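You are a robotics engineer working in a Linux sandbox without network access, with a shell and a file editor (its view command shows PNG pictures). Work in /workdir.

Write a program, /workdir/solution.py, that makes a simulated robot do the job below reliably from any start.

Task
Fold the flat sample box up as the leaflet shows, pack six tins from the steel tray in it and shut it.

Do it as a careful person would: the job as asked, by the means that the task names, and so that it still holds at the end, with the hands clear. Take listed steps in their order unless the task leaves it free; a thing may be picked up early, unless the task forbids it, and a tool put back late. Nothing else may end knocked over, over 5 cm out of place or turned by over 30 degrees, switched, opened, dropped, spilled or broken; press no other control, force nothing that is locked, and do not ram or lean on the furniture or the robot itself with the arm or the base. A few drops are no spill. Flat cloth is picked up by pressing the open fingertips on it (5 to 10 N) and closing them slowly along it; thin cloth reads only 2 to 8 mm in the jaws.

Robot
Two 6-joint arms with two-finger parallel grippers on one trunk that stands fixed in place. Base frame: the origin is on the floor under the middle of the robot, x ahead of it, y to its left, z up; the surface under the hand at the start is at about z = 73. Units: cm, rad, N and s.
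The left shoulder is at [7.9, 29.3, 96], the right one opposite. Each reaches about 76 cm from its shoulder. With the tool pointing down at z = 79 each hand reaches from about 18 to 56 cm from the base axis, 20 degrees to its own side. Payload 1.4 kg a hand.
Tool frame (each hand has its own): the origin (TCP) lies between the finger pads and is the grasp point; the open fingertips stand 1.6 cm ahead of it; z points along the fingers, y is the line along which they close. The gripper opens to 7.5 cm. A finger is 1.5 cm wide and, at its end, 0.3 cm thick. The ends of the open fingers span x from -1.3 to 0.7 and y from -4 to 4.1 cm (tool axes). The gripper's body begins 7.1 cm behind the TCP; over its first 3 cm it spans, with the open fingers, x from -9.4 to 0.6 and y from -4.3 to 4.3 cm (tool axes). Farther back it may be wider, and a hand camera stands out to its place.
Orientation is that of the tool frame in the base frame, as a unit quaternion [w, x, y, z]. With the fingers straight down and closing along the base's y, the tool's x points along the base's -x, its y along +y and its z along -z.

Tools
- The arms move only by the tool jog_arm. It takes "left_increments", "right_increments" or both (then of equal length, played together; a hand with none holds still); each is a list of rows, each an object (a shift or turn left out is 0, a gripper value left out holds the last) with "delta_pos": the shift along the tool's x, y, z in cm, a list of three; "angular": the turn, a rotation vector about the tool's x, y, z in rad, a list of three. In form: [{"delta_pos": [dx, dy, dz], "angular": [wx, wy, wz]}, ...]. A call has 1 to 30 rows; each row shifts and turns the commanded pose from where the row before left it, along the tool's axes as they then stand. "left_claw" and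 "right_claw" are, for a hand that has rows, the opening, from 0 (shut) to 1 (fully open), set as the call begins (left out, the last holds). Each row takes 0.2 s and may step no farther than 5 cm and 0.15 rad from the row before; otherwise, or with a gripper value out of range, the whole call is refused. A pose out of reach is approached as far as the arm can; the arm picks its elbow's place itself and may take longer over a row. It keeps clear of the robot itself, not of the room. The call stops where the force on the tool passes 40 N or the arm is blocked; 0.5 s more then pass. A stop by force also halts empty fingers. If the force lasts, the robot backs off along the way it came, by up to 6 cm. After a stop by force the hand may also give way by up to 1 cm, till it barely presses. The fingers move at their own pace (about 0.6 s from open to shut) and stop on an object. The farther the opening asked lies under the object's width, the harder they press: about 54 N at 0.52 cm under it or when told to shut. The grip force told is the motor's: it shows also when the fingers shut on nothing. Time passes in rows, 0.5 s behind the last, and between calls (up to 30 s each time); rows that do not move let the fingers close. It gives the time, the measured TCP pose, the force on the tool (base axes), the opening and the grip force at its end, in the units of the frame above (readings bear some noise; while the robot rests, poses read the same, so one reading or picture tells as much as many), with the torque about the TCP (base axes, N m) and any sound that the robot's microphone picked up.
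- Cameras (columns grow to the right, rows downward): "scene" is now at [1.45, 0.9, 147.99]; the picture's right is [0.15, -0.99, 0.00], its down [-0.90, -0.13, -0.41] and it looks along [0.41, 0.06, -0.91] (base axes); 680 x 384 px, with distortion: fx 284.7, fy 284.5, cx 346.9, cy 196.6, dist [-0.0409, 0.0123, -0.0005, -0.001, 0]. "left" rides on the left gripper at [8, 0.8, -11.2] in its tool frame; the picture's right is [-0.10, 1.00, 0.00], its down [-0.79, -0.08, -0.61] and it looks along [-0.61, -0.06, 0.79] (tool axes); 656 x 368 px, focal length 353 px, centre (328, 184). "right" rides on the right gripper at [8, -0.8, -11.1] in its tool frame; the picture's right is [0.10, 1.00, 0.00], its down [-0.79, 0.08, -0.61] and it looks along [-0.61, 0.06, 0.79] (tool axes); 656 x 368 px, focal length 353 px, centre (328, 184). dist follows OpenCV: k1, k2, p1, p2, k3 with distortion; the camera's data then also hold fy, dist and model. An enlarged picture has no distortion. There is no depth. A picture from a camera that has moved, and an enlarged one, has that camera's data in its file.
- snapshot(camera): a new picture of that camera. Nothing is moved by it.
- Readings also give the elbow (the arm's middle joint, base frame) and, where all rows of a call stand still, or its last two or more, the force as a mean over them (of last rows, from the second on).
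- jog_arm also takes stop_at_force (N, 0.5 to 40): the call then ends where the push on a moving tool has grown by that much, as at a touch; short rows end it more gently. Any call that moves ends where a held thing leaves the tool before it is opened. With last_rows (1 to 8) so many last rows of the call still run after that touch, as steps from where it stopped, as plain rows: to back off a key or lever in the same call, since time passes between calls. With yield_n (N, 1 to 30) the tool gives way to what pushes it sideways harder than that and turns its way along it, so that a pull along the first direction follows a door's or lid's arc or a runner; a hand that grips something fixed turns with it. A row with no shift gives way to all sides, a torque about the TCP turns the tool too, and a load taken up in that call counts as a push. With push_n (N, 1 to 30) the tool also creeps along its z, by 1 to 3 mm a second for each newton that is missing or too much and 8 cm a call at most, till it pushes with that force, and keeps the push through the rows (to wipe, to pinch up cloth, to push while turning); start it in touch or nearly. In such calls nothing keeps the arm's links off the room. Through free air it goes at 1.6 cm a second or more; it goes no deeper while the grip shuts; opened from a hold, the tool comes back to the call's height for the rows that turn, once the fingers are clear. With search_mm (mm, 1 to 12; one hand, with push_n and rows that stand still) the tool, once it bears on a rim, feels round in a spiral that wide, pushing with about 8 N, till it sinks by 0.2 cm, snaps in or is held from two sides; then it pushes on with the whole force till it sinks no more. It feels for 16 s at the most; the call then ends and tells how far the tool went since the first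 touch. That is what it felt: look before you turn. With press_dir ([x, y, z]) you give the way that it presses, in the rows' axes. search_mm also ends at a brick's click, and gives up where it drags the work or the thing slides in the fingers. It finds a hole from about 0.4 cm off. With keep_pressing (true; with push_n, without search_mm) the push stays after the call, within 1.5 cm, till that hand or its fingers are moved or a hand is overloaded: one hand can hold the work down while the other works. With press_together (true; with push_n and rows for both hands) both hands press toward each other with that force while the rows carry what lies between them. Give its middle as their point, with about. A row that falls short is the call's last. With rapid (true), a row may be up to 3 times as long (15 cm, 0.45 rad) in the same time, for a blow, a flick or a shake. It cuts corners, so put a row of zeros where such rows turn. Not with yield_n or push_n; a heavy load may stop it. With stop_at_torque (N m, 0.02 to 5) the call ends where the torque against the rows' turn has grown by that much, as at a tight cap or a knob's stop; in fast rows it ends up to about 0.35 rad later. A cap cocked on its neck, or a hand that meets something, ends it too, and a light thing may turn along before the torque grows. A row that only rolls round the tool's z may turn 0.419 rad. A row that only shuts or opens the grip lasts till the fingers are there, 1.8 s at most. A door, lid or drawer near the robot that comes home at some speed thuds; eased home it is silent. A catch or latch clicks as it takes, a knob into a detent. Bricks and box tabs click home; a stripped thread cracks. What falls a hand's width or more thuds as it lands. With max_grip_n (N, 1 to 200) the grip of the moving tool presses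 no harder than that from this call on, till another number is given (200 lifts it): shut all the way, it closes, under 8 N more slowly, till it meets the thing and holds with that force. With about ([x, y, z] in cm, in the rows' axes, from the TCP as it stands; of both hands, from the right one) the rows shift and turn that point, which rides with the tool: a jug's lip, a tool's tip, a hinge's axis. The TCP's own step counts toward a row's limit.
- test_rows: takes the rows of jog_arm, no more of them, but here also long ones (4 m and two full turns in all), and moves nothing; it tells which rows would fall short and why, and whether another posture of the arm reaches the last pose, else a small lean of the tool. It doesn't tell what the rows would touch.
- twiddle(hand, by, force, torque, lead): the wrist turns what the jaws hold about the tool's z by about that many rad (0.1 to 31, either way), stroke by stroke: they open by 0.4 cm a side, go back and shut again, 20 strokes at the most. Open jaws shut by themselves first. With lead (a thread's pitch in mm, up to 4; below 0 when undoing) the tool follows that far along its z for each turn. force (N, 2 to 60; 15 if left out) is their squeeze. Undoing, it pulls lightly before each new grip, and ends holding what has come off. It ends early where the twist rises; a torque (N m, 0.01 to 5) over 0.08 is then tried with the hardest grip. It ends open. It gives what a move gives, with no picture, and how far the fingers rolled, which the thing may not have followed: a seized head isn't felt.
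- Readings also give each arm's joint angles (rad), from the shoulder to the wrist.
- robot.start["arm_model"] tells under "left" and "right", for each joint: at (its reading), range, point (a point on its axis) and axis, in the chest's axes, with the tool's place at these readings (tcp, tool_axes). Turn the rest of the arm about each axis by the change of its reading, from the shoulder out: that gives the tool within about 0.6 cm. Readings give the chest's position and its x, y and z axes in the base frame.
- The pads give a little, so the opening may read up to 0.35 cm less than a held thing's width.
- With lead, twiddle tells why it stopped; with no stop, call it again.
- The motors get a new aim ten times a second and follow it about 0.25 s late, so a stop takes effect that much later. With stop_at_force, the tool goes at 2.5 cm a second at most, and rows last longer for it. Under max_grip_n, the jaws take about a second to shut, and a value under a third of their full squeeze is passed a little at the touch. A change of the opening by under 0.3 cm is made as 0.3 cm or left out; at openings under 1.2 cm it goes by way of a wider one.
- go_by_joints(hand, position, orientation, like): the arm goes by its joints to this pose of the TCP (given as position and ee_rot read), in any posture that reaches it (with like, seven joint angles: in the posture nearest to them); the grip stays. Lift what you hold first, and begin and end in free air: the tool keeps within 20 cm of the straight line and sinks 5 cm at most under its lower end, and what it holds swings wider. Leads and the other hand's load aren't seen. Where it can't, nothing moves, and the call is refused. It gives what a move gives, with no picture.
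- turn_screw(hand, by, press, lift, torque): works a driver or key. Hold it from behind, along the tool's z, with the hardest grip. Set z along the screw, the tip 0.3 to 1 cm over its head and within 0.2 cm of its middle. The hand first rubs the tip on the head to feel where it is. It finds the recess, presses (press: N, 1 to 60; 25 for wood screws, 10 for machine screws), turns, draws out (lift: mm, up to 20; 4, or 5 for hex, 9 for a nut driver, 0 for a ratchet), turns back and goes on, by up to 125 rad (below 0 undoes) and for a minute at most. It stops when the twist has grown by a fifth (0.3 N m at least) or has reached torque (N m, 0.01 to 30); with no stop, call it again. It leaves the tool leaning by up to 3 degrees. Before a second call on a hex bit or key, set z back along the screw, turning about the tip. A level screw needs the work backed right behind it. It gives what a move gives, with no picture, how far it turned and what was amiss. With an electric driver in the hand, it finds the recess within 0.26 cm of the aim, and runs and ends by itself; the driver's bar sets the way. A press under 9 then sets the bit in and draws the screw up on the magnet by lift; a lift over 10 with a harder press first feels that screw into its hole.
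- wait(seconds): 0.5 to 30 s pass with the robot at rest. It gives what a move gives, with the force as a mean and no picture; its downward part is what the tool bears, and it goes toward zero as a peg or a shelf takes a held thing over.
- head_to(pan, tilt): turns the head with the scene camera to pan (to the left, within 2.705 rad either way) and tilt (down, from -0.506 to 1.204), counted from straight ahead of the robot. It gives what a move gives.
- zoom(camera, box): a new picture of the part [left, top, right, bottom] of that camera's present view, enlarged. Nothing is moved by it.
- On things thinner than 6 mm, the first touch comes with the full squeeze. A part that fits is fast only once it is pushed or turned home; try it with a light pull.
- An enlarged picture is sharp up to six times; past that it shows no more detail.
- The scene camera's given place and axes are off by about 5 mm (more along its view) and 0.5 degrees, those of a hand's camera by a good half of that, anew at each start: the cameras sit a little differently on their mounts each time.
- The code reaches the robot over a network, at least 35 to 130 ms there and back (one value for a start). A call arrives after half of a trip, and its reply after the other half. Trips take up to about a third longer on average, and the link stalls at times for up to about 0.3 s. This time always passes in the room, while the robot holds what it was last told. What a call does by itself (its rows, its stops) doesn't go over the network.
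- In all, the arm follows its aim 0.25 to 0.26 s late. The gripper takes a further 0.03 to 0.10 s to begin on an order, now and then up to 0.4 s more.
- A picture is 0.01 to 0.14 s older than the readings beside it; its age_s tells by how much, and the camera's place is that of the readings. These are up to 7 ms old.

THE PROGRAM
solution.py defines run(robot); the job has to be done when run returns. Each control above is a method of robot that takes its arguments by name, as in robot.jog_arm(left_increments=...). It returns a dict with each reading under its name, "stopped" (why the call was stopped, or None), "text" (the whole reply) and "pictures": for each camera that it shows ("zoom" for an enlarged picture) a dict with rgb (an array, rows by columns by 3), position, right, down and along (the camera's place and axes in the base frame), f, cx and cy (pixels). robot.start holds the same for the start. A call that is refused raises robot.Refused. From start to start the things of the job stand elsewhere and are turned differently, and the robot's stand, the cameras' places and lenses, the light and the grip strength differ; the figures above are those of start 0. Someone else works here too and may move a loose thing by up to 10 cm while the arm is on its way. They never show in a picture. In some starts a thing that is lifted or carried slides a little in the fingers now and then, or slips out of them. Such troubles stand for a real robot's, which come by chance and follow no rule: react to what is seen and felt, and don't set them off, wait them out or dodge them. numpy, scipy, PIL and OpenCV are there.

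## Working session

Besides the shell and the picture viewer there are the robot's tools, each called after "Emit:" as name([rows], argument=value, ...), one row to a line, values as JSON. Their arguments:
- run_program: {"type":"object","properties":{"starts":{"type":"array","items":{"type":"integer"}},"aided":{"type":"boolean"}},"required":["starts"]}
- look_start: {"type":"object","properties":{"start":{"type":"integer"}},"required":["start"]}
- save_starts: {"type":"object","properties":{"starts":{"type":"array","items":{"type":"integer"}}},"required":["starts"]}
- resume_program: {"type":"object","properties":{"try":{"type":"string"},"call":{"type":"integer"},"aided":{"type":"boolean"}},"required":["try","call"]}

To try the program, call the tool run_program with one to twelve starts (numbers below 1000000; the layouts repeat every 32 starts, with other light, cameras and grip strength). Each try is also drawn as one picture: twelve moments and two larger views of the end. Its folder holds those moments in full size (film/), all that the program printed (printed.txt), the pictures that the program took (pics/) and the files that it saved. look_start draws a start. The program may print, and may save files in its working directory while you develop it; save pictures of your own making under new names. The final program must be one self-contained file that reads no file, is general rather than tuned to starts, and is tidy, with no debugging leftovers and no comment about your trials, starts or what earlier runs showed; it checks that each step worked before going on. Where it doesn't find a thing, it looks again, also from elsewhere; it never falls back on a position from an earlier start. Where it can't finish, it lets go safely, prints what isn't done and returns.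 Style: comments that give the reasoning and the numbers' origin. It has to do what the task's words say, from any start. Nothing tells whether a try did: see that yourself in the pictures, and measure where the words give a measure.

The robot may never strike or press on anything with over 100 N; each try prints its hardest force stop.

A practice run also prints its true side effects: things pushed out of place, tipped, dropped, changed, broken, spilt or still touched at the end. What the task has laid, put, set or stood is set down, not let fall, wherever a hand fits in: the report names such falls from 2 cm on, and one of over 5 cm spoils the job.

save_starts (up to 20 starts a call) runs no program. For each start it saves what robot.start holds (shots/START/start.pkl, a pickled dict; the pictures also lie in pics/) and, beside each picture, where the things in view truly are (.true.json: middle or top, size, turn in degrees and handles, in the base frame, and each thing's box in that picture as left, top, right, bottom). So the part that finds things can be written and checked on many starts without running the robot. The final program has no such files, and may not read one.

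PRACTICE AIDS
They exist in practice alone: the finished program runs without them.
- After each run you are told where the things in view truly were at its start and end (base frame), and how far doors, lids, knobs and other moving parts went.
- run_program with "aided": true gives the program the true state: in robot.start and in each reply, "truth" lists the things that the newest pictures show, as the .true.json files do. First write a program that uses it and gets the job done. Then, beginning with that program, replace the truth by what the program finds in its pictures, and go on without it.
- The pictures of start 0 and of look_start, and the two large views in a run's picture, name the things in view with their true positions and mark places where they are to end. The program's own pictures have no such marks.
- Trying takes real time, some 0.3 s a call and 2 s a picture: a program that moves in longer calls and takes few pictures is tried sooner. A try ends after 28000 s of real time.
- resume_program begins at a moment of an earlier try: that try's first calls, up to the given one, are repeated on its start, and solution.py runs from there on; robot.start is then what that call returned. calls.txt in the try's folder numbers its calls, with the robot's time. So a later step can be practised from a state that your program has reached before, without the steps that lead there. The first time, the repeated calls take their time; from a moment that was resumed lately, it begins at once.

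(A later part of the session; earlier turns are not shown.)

```bash
cd /workdir; cat dev/src/a_geom.py dev/src/b_card.py dev/src/e_zroom.py
```

```text
import cv2
import numpy as np
from scipy.spatial.distance import cdist
from scipy.spatial.transform import Rotation

X, Y, Z = np.eye(3)
rad, deg = np.radians, np.degrees


def unit(v):
    v = np.asarray(v, float)
    return v / np.linalg.norm(v, axis=-1, keepdims=True)


def rot(v):
    """Rotation matrix of a rotation vector."""
    angle = float(np.linalg.norm(v))
    if angle < 1e-12:
        return np.eye(3)
    x, y, z = np.asarray(v) / angle
    k = np.array([[0, -z, y], [z, 0, -x], [-y, x, 0]])
    return np.eye(3) + np.sin(angle) * k + (1 - np.cos(angle)) * k @ k


def rotvec(m):
    return Rotation.from_matrix(m).as_rotvec()


def frame(r=np.eye(3), p=(0, 0, 0)):
    t = np.eye(4)
    t[:3, :3], t[:3, 3] = r, p
    return t


def inverse(t):
    return frame(t[:3, :3].T, -t[:3, :3].T @ t[:3, 3])


def apply(t, points):
    return np.asarray(points, float) @ t[:3, :3].T + t[:3, 3]


def turn_about(point, v):
    """The rigid motion that turns by the rotation vector v about a point."""
    r = rot(v)
    return frame(r, point - r @ point)


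def axes(z, x_hint):
    """Tool axes with the fingers along z and x as near to x_hint as can be."""
    z = unit(z)
    x = unit(x_hint - z * (z @ np.asarray(x_hint, float)))
    return np.column_stack([x, np.cross(z, x), z])


# ---------------------------------------------------------------- the card
# Box frame: the origin is under the middle of the floor panel, v (its y) runs
# toward the front wall, u (its x) toward the "far" side, z up. The net was
# measured in rectified, enlarged pictures of the flat box (cm).
CARD = 0.3
SIDE_U, SIDE_TOP = 9.65, 14.62
EAR_V, WALL_V = 7.33, 7.66
RIM_V, INNER_V, INNER_END = 12.56, 13.24, 17.9
WING_U, FLAP_V, FLAP_END = 9.21, -26.9, -31.1


class Slab:
    """A convex outline between two heights."""

    def __init__(self, outline, low, high):
        self.outline, self.low, self.high = np.array(outline, float), low, high
        self.ends = np.roll(self.outline, -1, axis=0)
        along = unit(self.ends - self.outline)
        area = np.sum(self.outline[:, 0] * self.ends[:, 1] - self.outline[:, 1] * self.ends[:, 0])
        self.normals = np.sign(area) * np.column_stack([along[:, 1], -along[:, 0]])
        self.offsets = np.sum(self.outline * self.normals, 1)

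    def outside(self, points):
        """How far points lie outside the outline."""
        return (points[..., :2] @ self.normals.T - self.offsets).max(-1)

    def distance(self, points):
        side, over = self.outside(points), np.maximum(self.low - points[..., 2], points[..., 2] - self.high)
        return np.where((side > 0) & (over > 0), np.hypot(side, over), np.maximum(side, over))


class Panel(Slab):
    """A rigid piece of the net, hinged to its parent along a crease."""

    def __init__(self, parent, pivot, outward, outline, creases):
        super().__init__(outline, 0, CARD)
        self.parent = parent
        self.pivot = np.array([*pivot, CARD / 2])
        self.outward = np.array([*outward, 0.0])
        self.axis = np.cross(self.outward, Z)  # a positive turn lifts the panel
        self.cuts = [cut for i, cut in enumerate(zip(self.outline, self.ends, self.normals)) if i not in creases]


def build_net():
    def band(w0, v0, w1, v1):
        return [(w0, v0), (w1, v1), (-w1, v1), (-w0, v0)]

    net = {"floor": Panel(None, (0, 0), (1, 0), band(SIDE_U, -WALL_V, SIDE_U, WALL_V), (0, 1, 2, 3))}
    net["front"] = Panel("floor", (0, WALL_V), (0, 1), band(9.87, WALL_V, 9.87, RIM_V), (1, 3))
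    net["rim"] = Panel("front", (0, RIM_V), (0, 1), band(9.45, RIM_V, 9.4, INNER_V), (1, 3))
    net["inner"] = Panel("rim", (0, INNER_V), (0, 1), band(9.4, INNER_V, 9.08, INNER_END), (1, 3))
    net["back"] = Panel("floor", (0, -WALL_V), (0, -1), band(9.72, -WALL_V, 9.72, -RIM_V), (1, 3))
    net["lid"] = Panel("back", (0, -RIM_V), (0, -1), band(9.3, -RIM_V, 9.3, FLAP_V), (0, 1, 2, 3))
    net["flap"] = Panel("lid", (0, FLAP_V), (0, -1), band(8.8, FLAP_V, 7.55, FLAP_END), (3,))
    wing = [(WING_U, -13.35), (10.1, -13.55), (10.7, -13.95), (11.8, -15.05), (12.6, -16.3),
            (13.35, -17.8), (13.35, -24.75), (WING_U, -26.45)]
    for name, s in (("far", 1), ("near", -1)):
        side = [(SIDE_U, -EAR_V), (SIDE_TOP, -EAR_V), (SIDE_TOP, EAR_V), (SIDE_U, EAR_V)]
        net[name] = Panel("floor", (s * SIDE_U, 0), (s, 0), np.multiply(side, (s, 1)), (0, 2, 3))
        ear = [(10.05, EAR_V), (14.43, EAR_V), (14.43, 11.15), (13.4, 13.15), (10.05, 13.15)]
        for end, e in (("front", 1), ("back", -1)):
            net[f"{name} {end} ear"] = Panel(name, (0, e * EAR_V), (0, e), np.multiply(ear, (s, e)), (0,))
        net[f"{name} wing"] = Panel("lid", (s * WING_U, 0), (s, 0), np.multiply(wing, (s, 1)), (7,))
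    # The inner wall's free edge carries two tabs, and the floor two slots for them.
    for a, b, v in ((-9.08, -7.3, INNER_END), (-6.9, -3.8, 18.2), (-3.4, 3.4, INNER_END),
                    (3.8, 6.9, 18.2), (7.3, 9.08, INNER_END)):
        net["inner"].cuts.append((np.array([a, v]), np.array([b, v]), np.array([0.0, 1.0])))
    for s in (1, -1):
        for v, n in ((6.7, 1.0), (7.2, -1.0)):
            net["floor"].cuts.append((np.array([s * 3.7, v]), np.array([s * 7.0, v]), np.array([0.0, n])))
    return net


NET = build_net()
CREASES = [name for name in NET if name != "floor"]


def panel_frames(angles, base=np.eye(4)):
    """For each panel, the motion that takes it from the flat net to its place."""
    frames = {"floor": base}
    for name in CREASES:
        panel = NET[name]
        frames[name] = frames[panel.parent] @ turn_about(panel.pivot, rad(angles.get(name, 0.0)) * panel.axis)
    return frames


def cut_samples(pitch=0.5):
    """Points on the cut edges, on both faces: panel, place, outward direction, face's normal."""
    rows = []
    for k, panel in enumerate(NET.values()):
        for a, b, n in panel.cuts:
            count = max(1, int(np.linalg.norm(b - a) / pitch))
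            for t in (np.arange(count) + 0.5) / count:
                for z, face in ((CARD, 1), (0, -1)):
                    rows.append([k, *(a + t * (b - a)), z, *n, 0, 0, 0, face])
    rows = np.array(rows)
    return rows[:, 0].astype(int), rows[:, 1:4], rows[:, 4:7], rows[:, 7:10]


CUT_PANEL, CUT_POINT, CUT_OUT, CUT_FACE = cut_samples()


# ---------------------------------------------------------------- keeping clear
def finger_section(z):
    """A finger's slanted edge (x) and its thickness at this z."""
    zs, slanted, _, thick = np.array(FINGER[::-1]).T
    return np.interp(z, zs, slanted), np.interp(z, zs, thick)


def build_balls():
    """Balls that cover the hand: x, y, z, radius, room to keep, and which jaw carries them (or 0)."""
    balls = []
    for z in (1.45, 0.9, 0.3, -0.4, -1.2, -2.1, -3.1, -4.3, -5.6):
        slanted, thick = finger_section(z)
        radius = thick / 2
        for x in np.linspace(slanted + radius, 0.7 - radius, 2 + int((0.7 - slanted) / max(1.0, thick))):
            balls += [(x, side * radius, z, radius, 0.25 + 0.05 * (1.6 - z), side) for side in (1, -1)]
    balls += [(x, y, -8.3, 1.9, 0.8, 0) for x in (-7.6, -5.3, -3.1, -0.9) for y in (-3, 0, 3)]
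    balls += [(-4.4, 0, -12.5, 3.4, 1.2, 0), (-4.4, 0, -16.6, 4.3, 1.5, 0), (8.1, 0, -12.4, 3.5, 1.2, 0),
              (1, 0, -13.5, 1.7, 1.2, 0), (4, 0, -13.5, 1.7, 1.2, 0)]
    return np.array(balls)


HAND_BALLS = build_balls()
LINK_RADII = np.array([6, 6, 6, 6.5, 5.5, 5, 5, 5, 5])
RADII = np.r_[HAND_BALLS[:, 3], LINK_RADII]
KEEP = np.r_[HAND_BALLS[:, 4], np.full(len(LINK_RADII), 1.5)]
ON_FINGER = np.r_[HAND_BALLS[:, 5] != 0, np.zeros(len(LINK_RADII), bool)]
ON_HAND = np.arange(len(RADII)) < len(HAND_BALLS)
# The robot stops its arms well short of each other and of its body; test_rows tells by how much.
APART = RADII + np.r_[np.where(HAND_BALLS[:-5, 5] != 0, 1.25, 1.5), 1.25, 3.5, 1, 1, 1, np.full(len(LINK_RADII), 2.1)]
BULKY = (RADII > 0.7) | (np.r_[HAND_BALLS[:, 2], LINK_RADII * 0] > 1)
ROBOT_BODY = [Slab([(-20, -52), (16.5, -52), (16.5, 52), (-20, 52)], 82.5, 91),  # the plate that carries the arms
              Slab([(-8, -8), (8, -8), (8, 8), (-8, 8)], 0, 160)]  # the trunk and the head's mast


def arm_balls(hand, poses, q, opening):
    """The centres of the balls that cover hand and arm, for any number of poses."""
    local = HAND_BALLS[:, :3] + np.outer(HAND_BALLS[:, 5], Y) * opening / 2
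    on_hand = np.einsum("...ij,nj->...ni", poses[..., :3, :3], local) + poses[..., None, :3, 3]
    out = np.stack([np.cos(q[..., 0]), SIGN[hand] * np.sin(q[..., 0]), 0 * q[..., 0]], -1)
    shoulder = arm_base(hand) + SHOULDER_OUT * out + SHOULDER_Z * Z
    lean, slope = q[..., 1:2], q[..., 1:2] + q[..., 2:3] - FOREARM_BEND
    elbow = shoulder + UPPER_ARM * (np.sin(lean) * out + np.cos(lean) * Z)
    wrist = elbow + FOREARM * (np.sin(slope) * out + np.cos(slope) * Z)
    links = [shoulder + t * (elbow - shoulder) for t in (0.25, 0.5, 0.75, 1)] + [elbow + t * (wrist - elbow) for t in np.linspace(0.2, 1, 5)]
    return np.concatenate([on_hand, np.stack(links, -2)], -2)


class Stage:
    """One moment of a move: the jaws' opening, the panels' places, and what the fingers may touch."""

    def __init__(self, opening, frames, touched=()):
        self.opening, self.frames, self.touched = opening, frames, touched


class Room:
    """The table's front edge and the things that stand about."""

    def __init__(self, edge, things):
        self.edge, self.things = edge, things
        self.table = Slab([(edge, -150), (200, -150), (200, 150), (edge, 150)], 0, TABLE_Z)

    def has_room_for(self, frames, gap):
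        """Would the box lie safely on the table like this, and clear of the other things?"""
        outline = place_cuts(frames, np.arange(0, len(CUT_PANEL), 4))[0]
        floor = apply(frames["floor"], [[0, 0, 0], [0, -6, 0]])  # the lid draws the weight 6 cm back
        return floor[0, 0] > self.edge + 6 + gap and floor[1, 0] > self.edge + 3 + gap and \
            all(slab.distance(outline).min() > gap for slab in self.things.values())

    def places(self, box):
        """Poses for the box on the table, those nearest to this one first."""
        grid = np.mgrid[max(self.edge + 9, 33):54:3, -42:12:4, -120:61:15].reshape(3, -1).T
        turn = np.abs(grid[:, 2] - deg(np.arctan2(box[1, 0], box[0, 0])))
        effort = np.linalg.norm(grid[:, :2] - box[:2, 3], axis=1) + 0.2 * turn
        return [frame(rot(Z * rad(yaw)), [x, y, TABLE_Z]) for x, y, yaw in grid[np.argsort(effort)]]

    def spare(self, hand, poses, stages, other=None):
        """For each candidate's poses (one per stage): the least room to spare, in cm.

        A twentieth of a radian to a joint's limit counts as a centimetre. Other
        holds the centres of the other arm's balls, in one or more of its poses.
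        """
        q, room = arm_angles(hand, poses)
        steady = np.abs(np.diff(q, axis=1)).max((1, 2), initial=0) < 2.5
        spare = np.where(steady, 20 * room.min(1) - 1, -9.0)
        for k, stage in enumerate(stages):
            live = np.flatnonzero(spare > 0)
            balls = arm_balls(hand, poses[live, k], q[live, k], stage.opening)
            gaps = np.where(ON_FINGER & ("table" in stage.touched), 9, self.table.distance(balls))
            for slab in self.things.values():
                gaps = np.minimum(gaps, slab.distance(balls))
            for slab in ROBOT_BODY:
                gaps = np.minimum(gaps, np.where(ON_HAND, slab.distance(balls), 99))
            for name, panel in NET.items():
                gap = panel.distance(apply(inverse(stage.frames[name]), balls))
                gaps = np.minimum(gaps, np.where(ON_FINGER & (name in stage.touched), 9, gap))
            spare[live] = np.minimum(spare[live], (gaps - RADII - KEEP).min(1))
            if other is not None and len(live) and (k == 0 or np.ptp(poses[live, k - 1:k + 1], axis=1).any()):
                theirs = other.reshape(-1, len(RADII), 3)[:, BULKY]
                apart = cdist(balls[:, BULKY].reshape(-1, 3), theirs.reshape(-1, 3)) - np.tile(APART[BULKY], len(theirs))
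                spare[live] = np.minimum(spare[live], (apart.min(1).reshape(len(live), -1) - APART[BULKY]).min(1))
        return spare


def leanings(tilts, bearings=12, rolls=12):
    """Tool orientations: each tilt from straight down, toward every bearing, at every roll."""
    down = np.diag([-1.0, 1, -1])
    return np.array([rot(rad(tilt) * np.array([np.cos(b), np.sin(b), 0])) @ rot(Z * roll) @ down
                     for tilt in tilts for b in np.linspace(0, 2 * np.pi, bearings if tilt else 1, endpoint=False)
                     for roll in np.linspace(0, 2 * np.pi, rolls, endpoint=False)])


def slant(turns):
    return np.arccos(-turns[..., 2, 2].clip(-1, 1))


def frames_of(turns, places):
    poses = np.zeros(np.broadcast_shapes(turns.shape[:-2], np.shape(places)[:-1]) + (4, 4))
    poses[..., :3, :3], poses[..., :3, 3], poses[..., 3, 3] = turns, places, 1
    return poses


def finger_edges(opening, sides=(1, -1)):
    """Points along the four long edges of the fingers, in the tool frame."""
    z = np.arange(1.6, -6.2, -0.25)
    slanted, thick = finger_section(z)
    return np.vstack([np.column_stack([x, side * (opening / 2 + y), z])
                      for side in sides for x in (slanted, 0 * z + 0.7) for y in (0 * z, thick)])


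def touching(turns, place, name, point, face, opening=0.0, sides=(1, -1)):
    """Tool poses with the fingertips at a point of a panel, drawn back till they just touch it.

    Place is the panel's frame, and face is 1 for its upper face and -1 for its underside.
    Also gives how far up the finger the touch may come, if angles are off by 5 degrees.
    """
    tip = np.array([0, np.mean(sides) * (opening / 2 + 0.14), TIP])
    local = finger_edges(opening, sides) - tip
    edges = local @ np.swapaxes(place[:3, :3].T @ turns, 1, 2) + [*point, 0]
    depths = np.where(NET[name].outside(edges) < 0, -face * edges[..., 2], -9)
    up = -local[(depths - 0.09 * local[:, 2]).argmax(1), 2]
    seat = np.array([*point, CARD * (face > 0)]) + np.outer(face * np.maximum(depths.max(1), 0), Z)
    return frames_of(turns, apply(place, seat) - turns @ tip), up
```

```bash
cd /workdir; cat dev/src/h_skills.py
```

```text
# ---------------------------------------------------------------- ways of handling card
YIELD, SET = 14.0, 0.6  # a crease keeps this share of what it was bent beyond so many degrees


def rest_after(angle):
    return SET * max(angle - YIELD, 0)


def jaw_turn(out, lean, flip, skew):
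    """Tool axes with the jaws closing across a crease; a positive lean points the fingers outward."""
    z = np.sin(rad(lean)) * out - np.cos(rad(lean)) * Z
    y = flip * (np.cos(rad(lean)) * out + np.sin(rad(lean)) * Z)
    return np.column_stack([np.cross(y, z), y, z]) @ rot(Y * rad(skew))


def pinch_states(rest, length, top):
    """One fold of a panel in the jaws: the anchor's distance from the crease, and (lean, opening, angle)s.

    The inner fingertip is pressed on the parent panel, the outer pad takes the
    panel's edge. Under 28 degrees the edge sticks to the pad and leaning the hand
    lifts it. Above that it slides, so shutting lays the panel against the pad,
    and from there the outer fingertip can roll it down toward the anchor.
    """
    reach, height = length * np.cos(rad(rest)), length * np.sin(rad(rest))
    back = min(OPEN - reach - (0.4 if rest < 4 else 0.6), length + 0.9)
    first = -2.3 if rest < 4 else 2.0  # a flat edge needs the outer tip down on the table
    states = [(first, back + reach, rest)]
    if rest < 28:
        for lean in np.linspace(first, 30 if rest < 4 else 42, 5)[1:]:
            slope = np.arcsin(min((height + 0.1 + back * np.sin(rad(lean))) / length, 0.85))
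            states.append((lean, back * np.cos(rad(lean)) + length * np.cos(slope), lean + deg(slope)))
            if states[-1][2] > top:
                break
        return back, states
    # The jaws are quicker than the arm, so they never shut while the hand leans: that would ram the outer tip down.
    lean = np.clip(top - 90, first, 40 if back > 4.3 else 30)
    states += [(first, back + 0.5, 86), (lean, back + 0.5, 86 + 0.6 * lean), (lean, back * np.cos(rad(lean)) + CARD / 2, lean + 90)]
    if back > 4.3 and top > lean + 94:
        top = min(top, deg(np.arccos(max((0.1 - back) / length, -1))))
        for angle in np.linspace(lean + 90, top, 2 + int((top - lean - 90) / 14))[1:]:
            across, up = rolled_tip(back, lean, angle)
            states.append((deg(np.arctan2(up, across)), np.hypot(up, across), angle))
    return back, states


def rolled_tip(back, lean, angle):
    """Where the outer fingertip is, seen from the anchor, when it has rolled the panel on from lying on the leaning pad."""
    lever = back * np.sin(rad(lean))
    return (back + lever * np.cos(rad(angle)) + CARD / 2 * np.sin(rad(angle)),
            lever * np.sin(rad(angle)) - CARD / 2 * (1 + np.cos(rad(angle))))


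class Pinch:
    """The plan of one such fold."""

    def __init__(self, world, name, back, states, hand, along, flip, skew):
        self.world, self.name, self.back, self.states = world, name, back, states
        self.hand, self.along, self.flip, self.skew = hand, along, flip, skew

    def anchor(self, box):
        panel = NET[self.name]
        return apply(box, panel.pivot + self.along * np.abs(panel.axis) - self.back * panel.outward + CARD / 2 * Z)

    def pose(self, box, lean, opening, lift=0.0):
        turn = jaw_turn(box[:3, :3] @ NET[self.name].outward, lean, self.flip, self.skew)
        corner = 0.05 - 0.65 * np.sign(self.skew)
        return frame(turn, self.anchor(box) + lift * Z - turn @ [corner, -self.flip * opening / 2, TIP])


class Push:
    """The plan of a push: the tool's poses and the push's directions in the box frame."""

    def __init__(self, merit, hand, poses, stages, normals):
        self.merit, self.hand, self.poses, self.stages, self.normals = merit, hand, poses, stages, normals


class Hands(Rig):
    def choose(self, hand, poses, stages, cost, other=None, batch=250):
        """The best candidate by its cost and its room to spare: (merit, index), or None."""
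        q, room = arm_angles(hand, poses)
        cost = cost + 0.15 * np.abs(q[:, 0] - self.world.joints[hand]).max(1)
        order = [k for k in np.argsort(cost) if room[k].min() > 0.05]
        best = None
        for first in range(0, len(order), batch):
            some = np.array(order[first:first + batch])
            if best and best[0] > 1 - cost[some[0]] - 0.3:
                break
            spare = self.room.spare(hand, poses[some], stages, other)
            merit = np.where(spare > 0, np.minimum(spare, 1) - cost[some], -np.inf)
            if np.isfinite(merit.max()):
                best = max(best or (-np.inf,), (merit.max(), some[merit.argmax()]))
        return best

    def folded(self, box, **changes):
        return panel_frames({**self.world.angles(), **changes}, box)

    def plan_pinch(self, box, name, length, top, places):
        pair = ("rim", "inner") if name == "rim" else (name,)
        angles = self.world.angles()
        rest = sum(angles[part] for part in pair)
        back, states = pinch_states(rest, length, top)
        touched = ("table", NET[name].parent, *(other for other in NET if CARRIED[name][list(NET).index(other)]))
        keys = [(states[0][0], OPEN, rest, length + 1.5), (states[0][0], OPEN, rest, 0)] + [(*state, 0) for state in states[-3:]]
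        stages = [Stage(opening, self.folded(box, **{part: angle / len(pair) for part in pair}), touched)
                  for _, opening, angle, _ in keys]
        best = None
        for hand in HANDS:
            plans = [Pinch(self.world, name, back, states, hand, along, flip, skew)
                     for along in places for flip in (1, -1) for skew in (0, 12, -12, 25, -25)]
            plans = [plan for plan in plans if plan.anchor(box)[0] > self.room.edge + 1.5]
            if plans:
                poses = np.array([[plan.pose(box, lean, opening, lift) for lean, opening, _, lift in keys] for plan in plans])
                cost = np.array([abs(plan.skew) / (12 if rest < 4 else 30) + 0.03 * abs(plan.along - places[0]) for plan in plans])
                found = self.choose(hand, poses, stages, cost)
                if found and (best is None or found[0] > best[0]):
                    best = found[0], plans[found[1]]

    def pinch(self, plan, length, press=False):
        hand, (first, width, rest) = plan.hand, plan.states[0]
        claw = hand + "_claw"
        hover = length * np.sin(rad(rest)) + 1.5
        self.travel(hand, plan.pose(self.world.box(), first, OPEN, hover), OPEN)
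        self.check(hand)
        box = self.world.box()
        anchor, start = plan.anchor(box), plan.pose(box, first, OPEN)
        # The anchor holds by friction, about half of its load; a flat edge needs the most squeeze.
        force, squeeze = (26, 16) if rest < 4 else (28, 8) if rest < 28 else (22, 12)
        self.move(hand, [shifted(start, hover * Z), shifted(start, 0.6 * Z)], speed=7)
        inward = -box[:3, :3] @ NET[plan.name].outward
        found = self.bear_down(hand, start, anchor, force, (inward, 2.0) if rest < 4 else None) @ inverse(start)

        def pressing(lean, opening, load, beside=0.0):
            return self.command(hand, found @ plan.pose(box, lean, opening), -load * Z, anchor - beside * inward)

        if rest < 28:
            self.set_jaws(hand, width - 1.2, squeeze)
            self.play({hand: [pressing(lean, opening, force) for lean, opening, _ in plan.states[1:]]}, 8,
                      **{claw: (plan.states[-1][1] - 2.5) / OPEN})
        else:
            lean, opening, _ = plan.states[2]
            self.play({hand: [pressing(first, opening, force)] * 2}, 7, **{claw: opening / OPEN}, max_grip_n=squeeze)
            self.play({hand: [pressing(share * lean, opening, force) for share in (0.4, 0.7, 1)]}, 7)
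            for lean, opening, angle in plan.states[3:]:
                self.play({hand: [pressing(lean, opening, 24 if angle < 135 else 28, 0.5)] * 2}, 6,
                          **{claw: (opening - 0.12) / OPEN}, max_grip_n=20)
                self.peek(hand, 98)
            # From 138 degrees a side's ears wedge on the card; the outer tip alone presses it on to about 150.
            for angle, tilt, load in ((150, 20, 20), (158, 12, 26), (166, 4, 30)) if press else ():
                across, up = rolled_tip(plan.back, 40, angle)
                pose, goal = found @ plan.pose(box, tilt, opening), apply(found, anchor - across * inward + up * Z)
                pose = shifted(pose, goal - apply(pose, [0, plan.flip * opening / 2, TIP]))
                self.play({hand: [self.command(hand, pose, load * (0.15 * inward - Z), goal)] * 2}, 5)
        self.peek(hand, 99)
        # The jaws ease off before the anchor lets go, or the springing panel would drag the card along.
        # They are quicker than the arm, so opening all the way at once would ram the lower tip down.
        lean, eased = 30 if press else plan.states[-1][0], min(self.world.opening[hand] + 1.2, OPEN)
        self.play({hand: [pressing(lean - 4, eased, 8)]}, 25, **{claw: eased / OPEN})
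        self.play({hand: [pressing(min(lean, 20), OPEN, 5), pressing(4, OPEN, 4), pressing(4, OPEN, 0),
                          self.command(hand, plan.pose(box, 4, OPEN, length + 1.5))]}, 14, **{claw: 1.0})
        return plan.states[-1][2]

    def plan_hold(self, box, hand, panels, stages, other, aim):
        """Where this hand can press the card on the table, near a point and clear of the other hand's work."""
        grid = np.mgrid[-7.5:8:2.5, -29.8:18:2.5].reshape(2, -1).T
        points = np.vstack([grid[NET[name].outside(grid) < -1.5] for name in panels])
        away = np.linalg.norm((points - aim) * [2, 1], axis=1)
        points = apply(box, np.column_stack([points, np.full(len(points), CARD)]))
        points, away = (a[points[:, 0] > self.room.edge + 2.5] for a in (points, away))
        turns = leanings((0, 15, 30, 42), 12, 8)
        tips = finger_edges(0)
        lowest = tips[(turns[:, 2] @ tips.T).argmin(1)]
        turns, lowest = turns[lowest[:, 2] > 1.5], lowest[lowest[:, 2] > 1.5]
        down = frames_of(turns, points[:, None] - np.einsum("cij,cj->ci", turns, lowest)).reshape(-1, 4, 4)
        cost = np.arccos(-down[:, 2, 2].clip(-1, 1)) + 0.04 * np.repeat(away, len(turns))
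        poses = np.repeat(down[:, None], len(stages) + 1, 1)
        poses[:, 0, 2, 3] += 3
        found = self.choose(hand, poses, [Stage(0, stage.frames, ("table", *panels)) for stage in stages[:1] + stages], cost, other)
        return found and (found[0], inverse(box) @ down[found[1]])

    def hold(self, hand, place, force):
        """Press the card on the table with shut fingers, at a pose given in the box frame."""
        self.travel(hand, shifted(self.world.box() @ place, 3 * Z), 0)
        self.check(hand)
        pose = self.world.box() @ place
        self.move(hand, shifted(pose, 0.5 * Z), speed=7)
        self.held[hand] = self.bear_down(hand, pose, apply(pose, TIP * Z), force)

    def unhold(self, hand):
        self.move(hand, [self.held[hand], shifted(self.held.pop(hand), 3 * Z)], speed=8)

    def following(self, box, name, point, shapes, turns, openings, sides=(1, -1), touched=(), care=0.03):
        """Fingertips come down beside a panel and follow its outer face through some shapes.

        Turns holds, for each candidate, the tool's orientation in each shape. Gives
        the candidates' poses, the stages, the pushes' directions, and a cost for
        meeting the panel with the finger's side rather than its tip.
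        """
        frames = [self.folded(box, **shape) for shape in shapes]
        turns = np.broadcast_to(turns, (len(turns), len(shapes), 3, 3))
        poses, up = (np.stack(column, 1) for column in
                        zip(*(touching(turns[:, k], at[name], name, point, -1, openings[k], sides) for k, at in enumerate(frames))))
        normals = [at[name][:3, 2] for at in frames]
        poses = np.concatenate([poses[:, :1], poses], 1)
        poses[:, :2, :3, 3] -= 1.2 * unit(normals[0] * [1, 1, 0])
        lowest = (poses[:, 1, 2, :3] @ finger_edges(openings[0]).T).min(1) + poses[:, 1, 2, 3] - TABLE_Z
        poses[:, :2, 2, 3] += np.maximum(0.35 - lowest, 0)[:, None] + [5, 0]
        cost = (care * up).sum(1) + np.maximum(0.35 - lowest, 0)
        stages = [Stage(opening, at, (name, *touched)) for opening, at in zip(openings, frames)]
        stages[0].touched += ("table",)
        return poses, [Stage(openings[0], frames[0]), *stages], [normals[0], *normals], cost

    def best_push(self, box, hand, poses, stages, normals, cost):
        found = self.choose(hand, poses, stages, cost)
        return found and Push(found[0], hand, inverse(box) @ poses[found[1]], stages, np.array(normals) @ box[:3, :3])

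    def with_holder(self, box, pushes, panels, aim):
        """The best of these pushes for which the other hand can hold the card: (push, the holder's pose)."""
        best = None
        for push in sorted(filter(None, pushes), key=lambda push: -push.merit)[:3]:
            stages = push.stages[:len(push.normals) + 2]
            sweep = np.array([arm_balls(push.hand, pose, arm_angles(push.hand, pose)[0], stage.opening)
                              for pose, stage in zip(box @ push.poses, stages)])
            found = self.plan_hold(box, OTHER[push.hand], panels, stages[::(len(stages) - 1) // 2], sweep, aim)
            if found and (best is None or found[0] + push.merit > best[0]):
                best = found[0] + push.merit, (push, found[1])

    def plan_turn(self, box, name, top):
        """One hand takes an ear by its faces from above and turns it about its crease.

        A folded side is soft: a mere push on an ear leans it in by 14 degrees, and the
        ear's corner then jams on the card below. The grip keeps the side as it stands.
        To spare the wrist's roll, the open jaws may come down turned ahead of the ear.
        """
        angles, side = self.world.angles(), NET[name].parent
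        signs, after = np.sign(NET[name].outline[0]), rest_after(top) - 8
        options = [(flip, skew) for flip in (1, -1) for skew in (0, 12, -12, 24, -24)]
        # With the fingers' slanted edges toward the crease, the grip lies farther out on the ear.
        grips = np.array([frame(axes(-signs[0] * X, flip * signs[1] * Y) @ rot(Y * rad(skew)),
                                [*(signs * (13.5, EAR_V + 3.6 + 0.9 * flip)), CARD / 2]) for flip, skew in options])
        pushes = []
        for lead in (0, 18, 36):
            shapes = [{}] * 2 + [{side: min(angles[side], 84), name: angle} for angle in np.linspace(angles[name] + lead, top, 7)]
            shapes += [{side: 86, name: (top + after) / 2}] + [{side: 86, name: after}] * 2
            frames = [self.folded(box, **shape) for shape in shapes]
            poses = np.stack([at[name] @ grips for at in frames], 1)
            poses[:, :2, :3, :3] = poses[:, 2:3, :3, :3]
            for k in (0, -1):
                poses[:, k, :3, 3] += 3.8 * signs[0] * frames[k][name][:3, 0]
            stages = [Stage(opening, at, (name, side)) for opening, at in zip([2.6 + lead / 18] * 2 + [CARD] * 8 + [2.0] * 2, frames)]
            cost = np.array([abs(skew) / 30 + 0.1 * flip + lead / 120 for flip, skew in options])
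            pushes += [self.best_push(box, hand, poses, stages, [Z] * len(stages), cost) for hand in HANDS]
        return self.with_holder(box, pushes, ("inner", "front", "lid", "back", "floor"), (0, 0))

    def turn_ear(self, plan):
        hand = plan.hand
        self.travel(hand, self.world.box() @ plan.poses[0], plan.stages[0].opening)
        self.check(hand)
        poses = self.world.box() @ plan.poses
        self.move(hand, poses[:2], speed=7)
        self.move(hand, [between(poses[1], poses[2], share) for share in (0.25, 0.5, 0.75, 1, 1)], opening=0, grip=30)
        self.peek(hand, 30)
        self.move(hand, poses[3:-3], speed=8)
        self.peek(hand, 32)
        self.move(hand, poses[-3:-1], speed=10)
        self.set_jaws(hand, plan.stages[-1].opening, rows=2)
        self.move(hand, poses[-1], speed=10)

    def plan_ear(self, box, names, top):
        """Shut fingertips push one of a side's ears round, while the other hand holds the card.

        A folded side is soft: a push at the ear's top leans it in by 14 degrees,
        and the ear's corner then jams on the card below. So the first ear is pushed
        low down, on a rising way. Once it is folded, it props the side for the second.
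        """
        side, angles = NET[names[0]].parent, self.world.angles()
        middle, pushes = leanings((0, 12, 24, 36), 8, 8), []
        for name in names:
            sweep = np.r_[np.linspace(angles[name], top, 2 + int((top - angles[name]) / 25)), 130, 100, 68]
            lean = np.r_[np.interp(sweep[:-3], (10, 50, 90, 130), (angles[side], 80, 80, 86)), 92, 94, 92]
            shapes = [{name: angle, side: upright} for angle, upright in zip(sweep, lean)]
            signs = np.sign(NET[name].outline[0])
            turns = np.concatenate([np.stack([rot(Z * rad(share * signs.prod() * (angle - 70))) @ middle for angle in sweep], 1)
                                    for share in (0, 0.35, 0.7)])
            care = np.where(sweep < 55, 0.2 if len(names) > 1 else 0.02, 0.01)
            poses, stages, normals, cost = self.following(box, name, signs * (10.9, 12.1), shapes, turns, [0] * len(shapes), care=care)
            pushes += [self.best_push(box, hand, poses, stages, normals[:-3], cost + 0.6 * slant(turns[:, 0])) for hand in HANDS]
        return self.with_holder(box, pushes, ("inner", "front", "lid", "back", "floor"), (0, 0))

    def plan_roll(self, box):
        """One hand scoops the inner wall up and pushes it over the ears; on the way its jaws open astride the front wall.

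        The front crease has the longest lever and yields first. Past 115 degrees
        of bend, friction at the fingertip no longer keeps the front wall up, so
        from there the outer finger backs it while both go straight down.
        """
        angles = self.world.angles()
        rest = angles["rim"] + angles["inner"]
        # The front wall's angle, the bend at its top, the share left of the first lean, and the opening.
        course = [(0, rest, 1, 0), (3, rest + 22, 1, 0), (22, rest + 27, 1, 0), (44, rest + 29, 0.9, 0), (62, rest + 32, 0.75, 1),
                  (72, max(rest + 40, 78), 0.55, 2.2), (79, 93, 0.35, 3.4), (85, 105, 0.15, 4.6), (89, 118, 0, 5.2)]
        shapes = [{"front": front, "rim": min(bend - spring, 90), "inner": max(spring, bend - 90)}
                  for front, bend, *_ in course for spring in [angles["inner"] + min(0.3 * (bend - rest), 15)]]
        square = dict.fromkeys(("near", "far", "near front ear", "far front ear"), 90)
        for shape in shapes[-4:]:  # by then the wall's top has pressed the ears down
            shape.update(square)
        options = [(first, last, skew) for first in (-25, -35, -45) for last in (0, -8, -16) for skew in (0, 12, -12, 22, -22)]
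        cost = np.array([abs(first + 35) / 60 + abs(last) / 20 + abs(skew) / 70 for first, last, skew in options])
        done = self.folded(box, front=90, rim=90, inner=90, **square)
        touched = ("front", "rim", "inner", "near front ear", "far front ear")
        pushes = []
        for flip in (1, -1):
            turns = np.array([[jaw_turn(box[:3, 1], last + step[2] * (first - last), flip, skew) for step in course]
                              for first, last, skew in options])
            poses, stages, normals, drawn = self.following(box, "inner", (0, 16.7), shapes, turns, [step[3] for step in course], (-flip,), ("rim", "front"))
            # Astride the wall: the opening, and the outer fingertip's place and height.
            astride = [(3.8, 8.0, 3.0), (3.5, 7.9, 1.1), (0.9, 7.8, 1.3), (3.5, 9.1, 1.3)]
            down = [frames_of(turns[:, -1], apply(box, [0, v, z]) - turns[:, -1] @ [0, flip * opening / 2, TIP]) for opening, v, z in astride]
            down[-1][:, :3, 3] -= 6 * turns[:, -1, :, 2]
            poses = np.concatenate([poses, np.stack(down, 1)], 1)
            stages += [Stage(opening, done, touched) for opening, _, _ in astride]
            pushes += [self.best_push(box, hand, poses, stages, normals, cost + drawn) for hand in HANDS]
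        return self.with_holder(box, pushes, ("floor",), (0, -2))

    def push(self, push, seed):
        """Run a push while the other hand holds the card. Seed is about the force that it takes."""
        hand = push.hand
        self.travel(hand, self.world.box() @ push.poses[0], push.stages[0].opening)
        self.check(hand)
        box = self.world.box()
        poses, normals = box @ push.poses, push.normals @ box[:3, :3].T
        self.move(hand, poses[:2], speed=7)
        for k in range(2, len(normals)):
            for again in range(3):
                self.steer({hand: poses[k]}, push={hand: seed * normals[k]} if (k, again) == (2, 0) else None,
                           **{hand + "_claw": push.stages[k].opening / OPEN})
                lag = (apply(poses[k], TIP * Z) - apply(self.world.tool(hand), TIP * Z)) @ normals[k]
                if lag < (0.25 if k == len(normals) - 1 else 0.7):
                    break
            self.peek(hand, k)
        return poses

    def squeeze_front(self, push, poses):
        """From the end of the roll, go down astride the double wall and shut the jaws so that its tabs go home."""
        hand, claw = push.hand, push.hand + "_claw"
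        for k in (-4, -3):
            self.steer({hand: poses[k]}, 4, **{claw: push.stages[k].opening / OPEN}, max_grip_n=30)
            self.peek(hand, 20)
        self.unhold(OTHER[hand])
        self.play({hand: [self.command(hand, between(poses[-3], poses[-2], 0.5))] * 3}, 5, **{claw: 2.0 / OPEN})
        self.peek(hand, 21)
        self.play({hand: [self.command(hand, poses[-2])] * 6}, 5, **{claw: 0.0}, max_grip_n=40)
        self.peek(hand, 22)
        self.set_jaws(hand, 3.5)
        self.move(hand, poses[-1], speed=8)

    def plan_slide(self, box, goal):
        """A hand takes a standing side by its faces and slides the box to the goal."""
        angles, best = self.world.angles(), None
        course = [between(box, goal, share) for share in np.linspace(0, 1, 7)]
        if not all(self.room.has_room_for(self.folded(at), 0.3) for at in course[1:]):
            return None
        frames = self.folded(np.eye(4))
        for name in [name for name in ("near", "far") if angles[name] > 45]:
            out, normal = frames[name][:3, :3] @ NET[name].outward, frames[name][:3, 2]
            options = [(along, flip, skew) for along in (0, 3, -3) for flip in (1, -1) for skew in (0, 20, -20, 35, -35)]
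            grips = np.array([frame(axes(-out, flip * Y) @ rot(Y * rad(skew)),
                                    apply(frames[name], NET[name].pivot + 3.6 * NET[name].outward + along * Y))
                              for along, flip, skew in options])
            drawn = grips.copy()
            drawn[:, :3, 3] += 4.5 * out
            poses = np.stack([box @ drawn, *(at @ grips for at in course), goal @ drawn], 1)
            stages = [Stage(3.5, self.folded(at), (name,)) for at in (box, *course, goal)]
            for hand in HANDS:
                found = self.choose(hand, poses, stages, np.array([abs(skew) / 50 + abs(along) / 20 for along, _, skew in options]))
                if found and (best is None or found[0] > best[0]):
                    best = found[0], (hand, grips[found[1]], drawn[found[1]])

    def slide(self, hand, grip, drawn, goal):
        self.travel(hand, self.world.box() @ drawn, 3.5)
        self.check(hand)
        box = self.world.box()
        if OTHER[hand] not in self.held:
            self.travel(OTHER[hand], PARKED[OTHER[hand]])
        self.move(hand, [box @ drawn, box @ grip], speed=7)
        self.set_jaws(hand, 0, 25, rows=5)
        self.move(hand, [between(box, goal, share) @ grip for share in np.linspace(0, 1, 7)[1:]], speed=7)
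        self.set_jaws(hand, 3.5)
        self.move(hand, goal @ drawn, speed=8)
        self.world.put_box(goal, 1.0, 5)

    def arrange(self, planner):
        """A plan for a step. Where the box lies badly for it, it is first slid to the nearest better place."""
        for _ in range(4):
            box = self.world.box()
            plan = planner(box)
            if plan:
                return plan
            for goal in self.room.places(box):
                # The place must still do when the box ends a little beside it.
                if self.room.has_room_for(self.folded(goal), 2) and planner(goal) and \
                        all(planner(shifted(goal, by)) for by in ([1.5, -1.5, 0], [-1.5, 0, 0], [1, 1.5, 0])):
                    way = self.plan_slide(box, goal)
                    if way:
                        self.slide(*way, goal)
                        self.check(way[0], 1.0)
                        break
            else:
                break
        raise Trouble("the hands can't reach the box for this")
```

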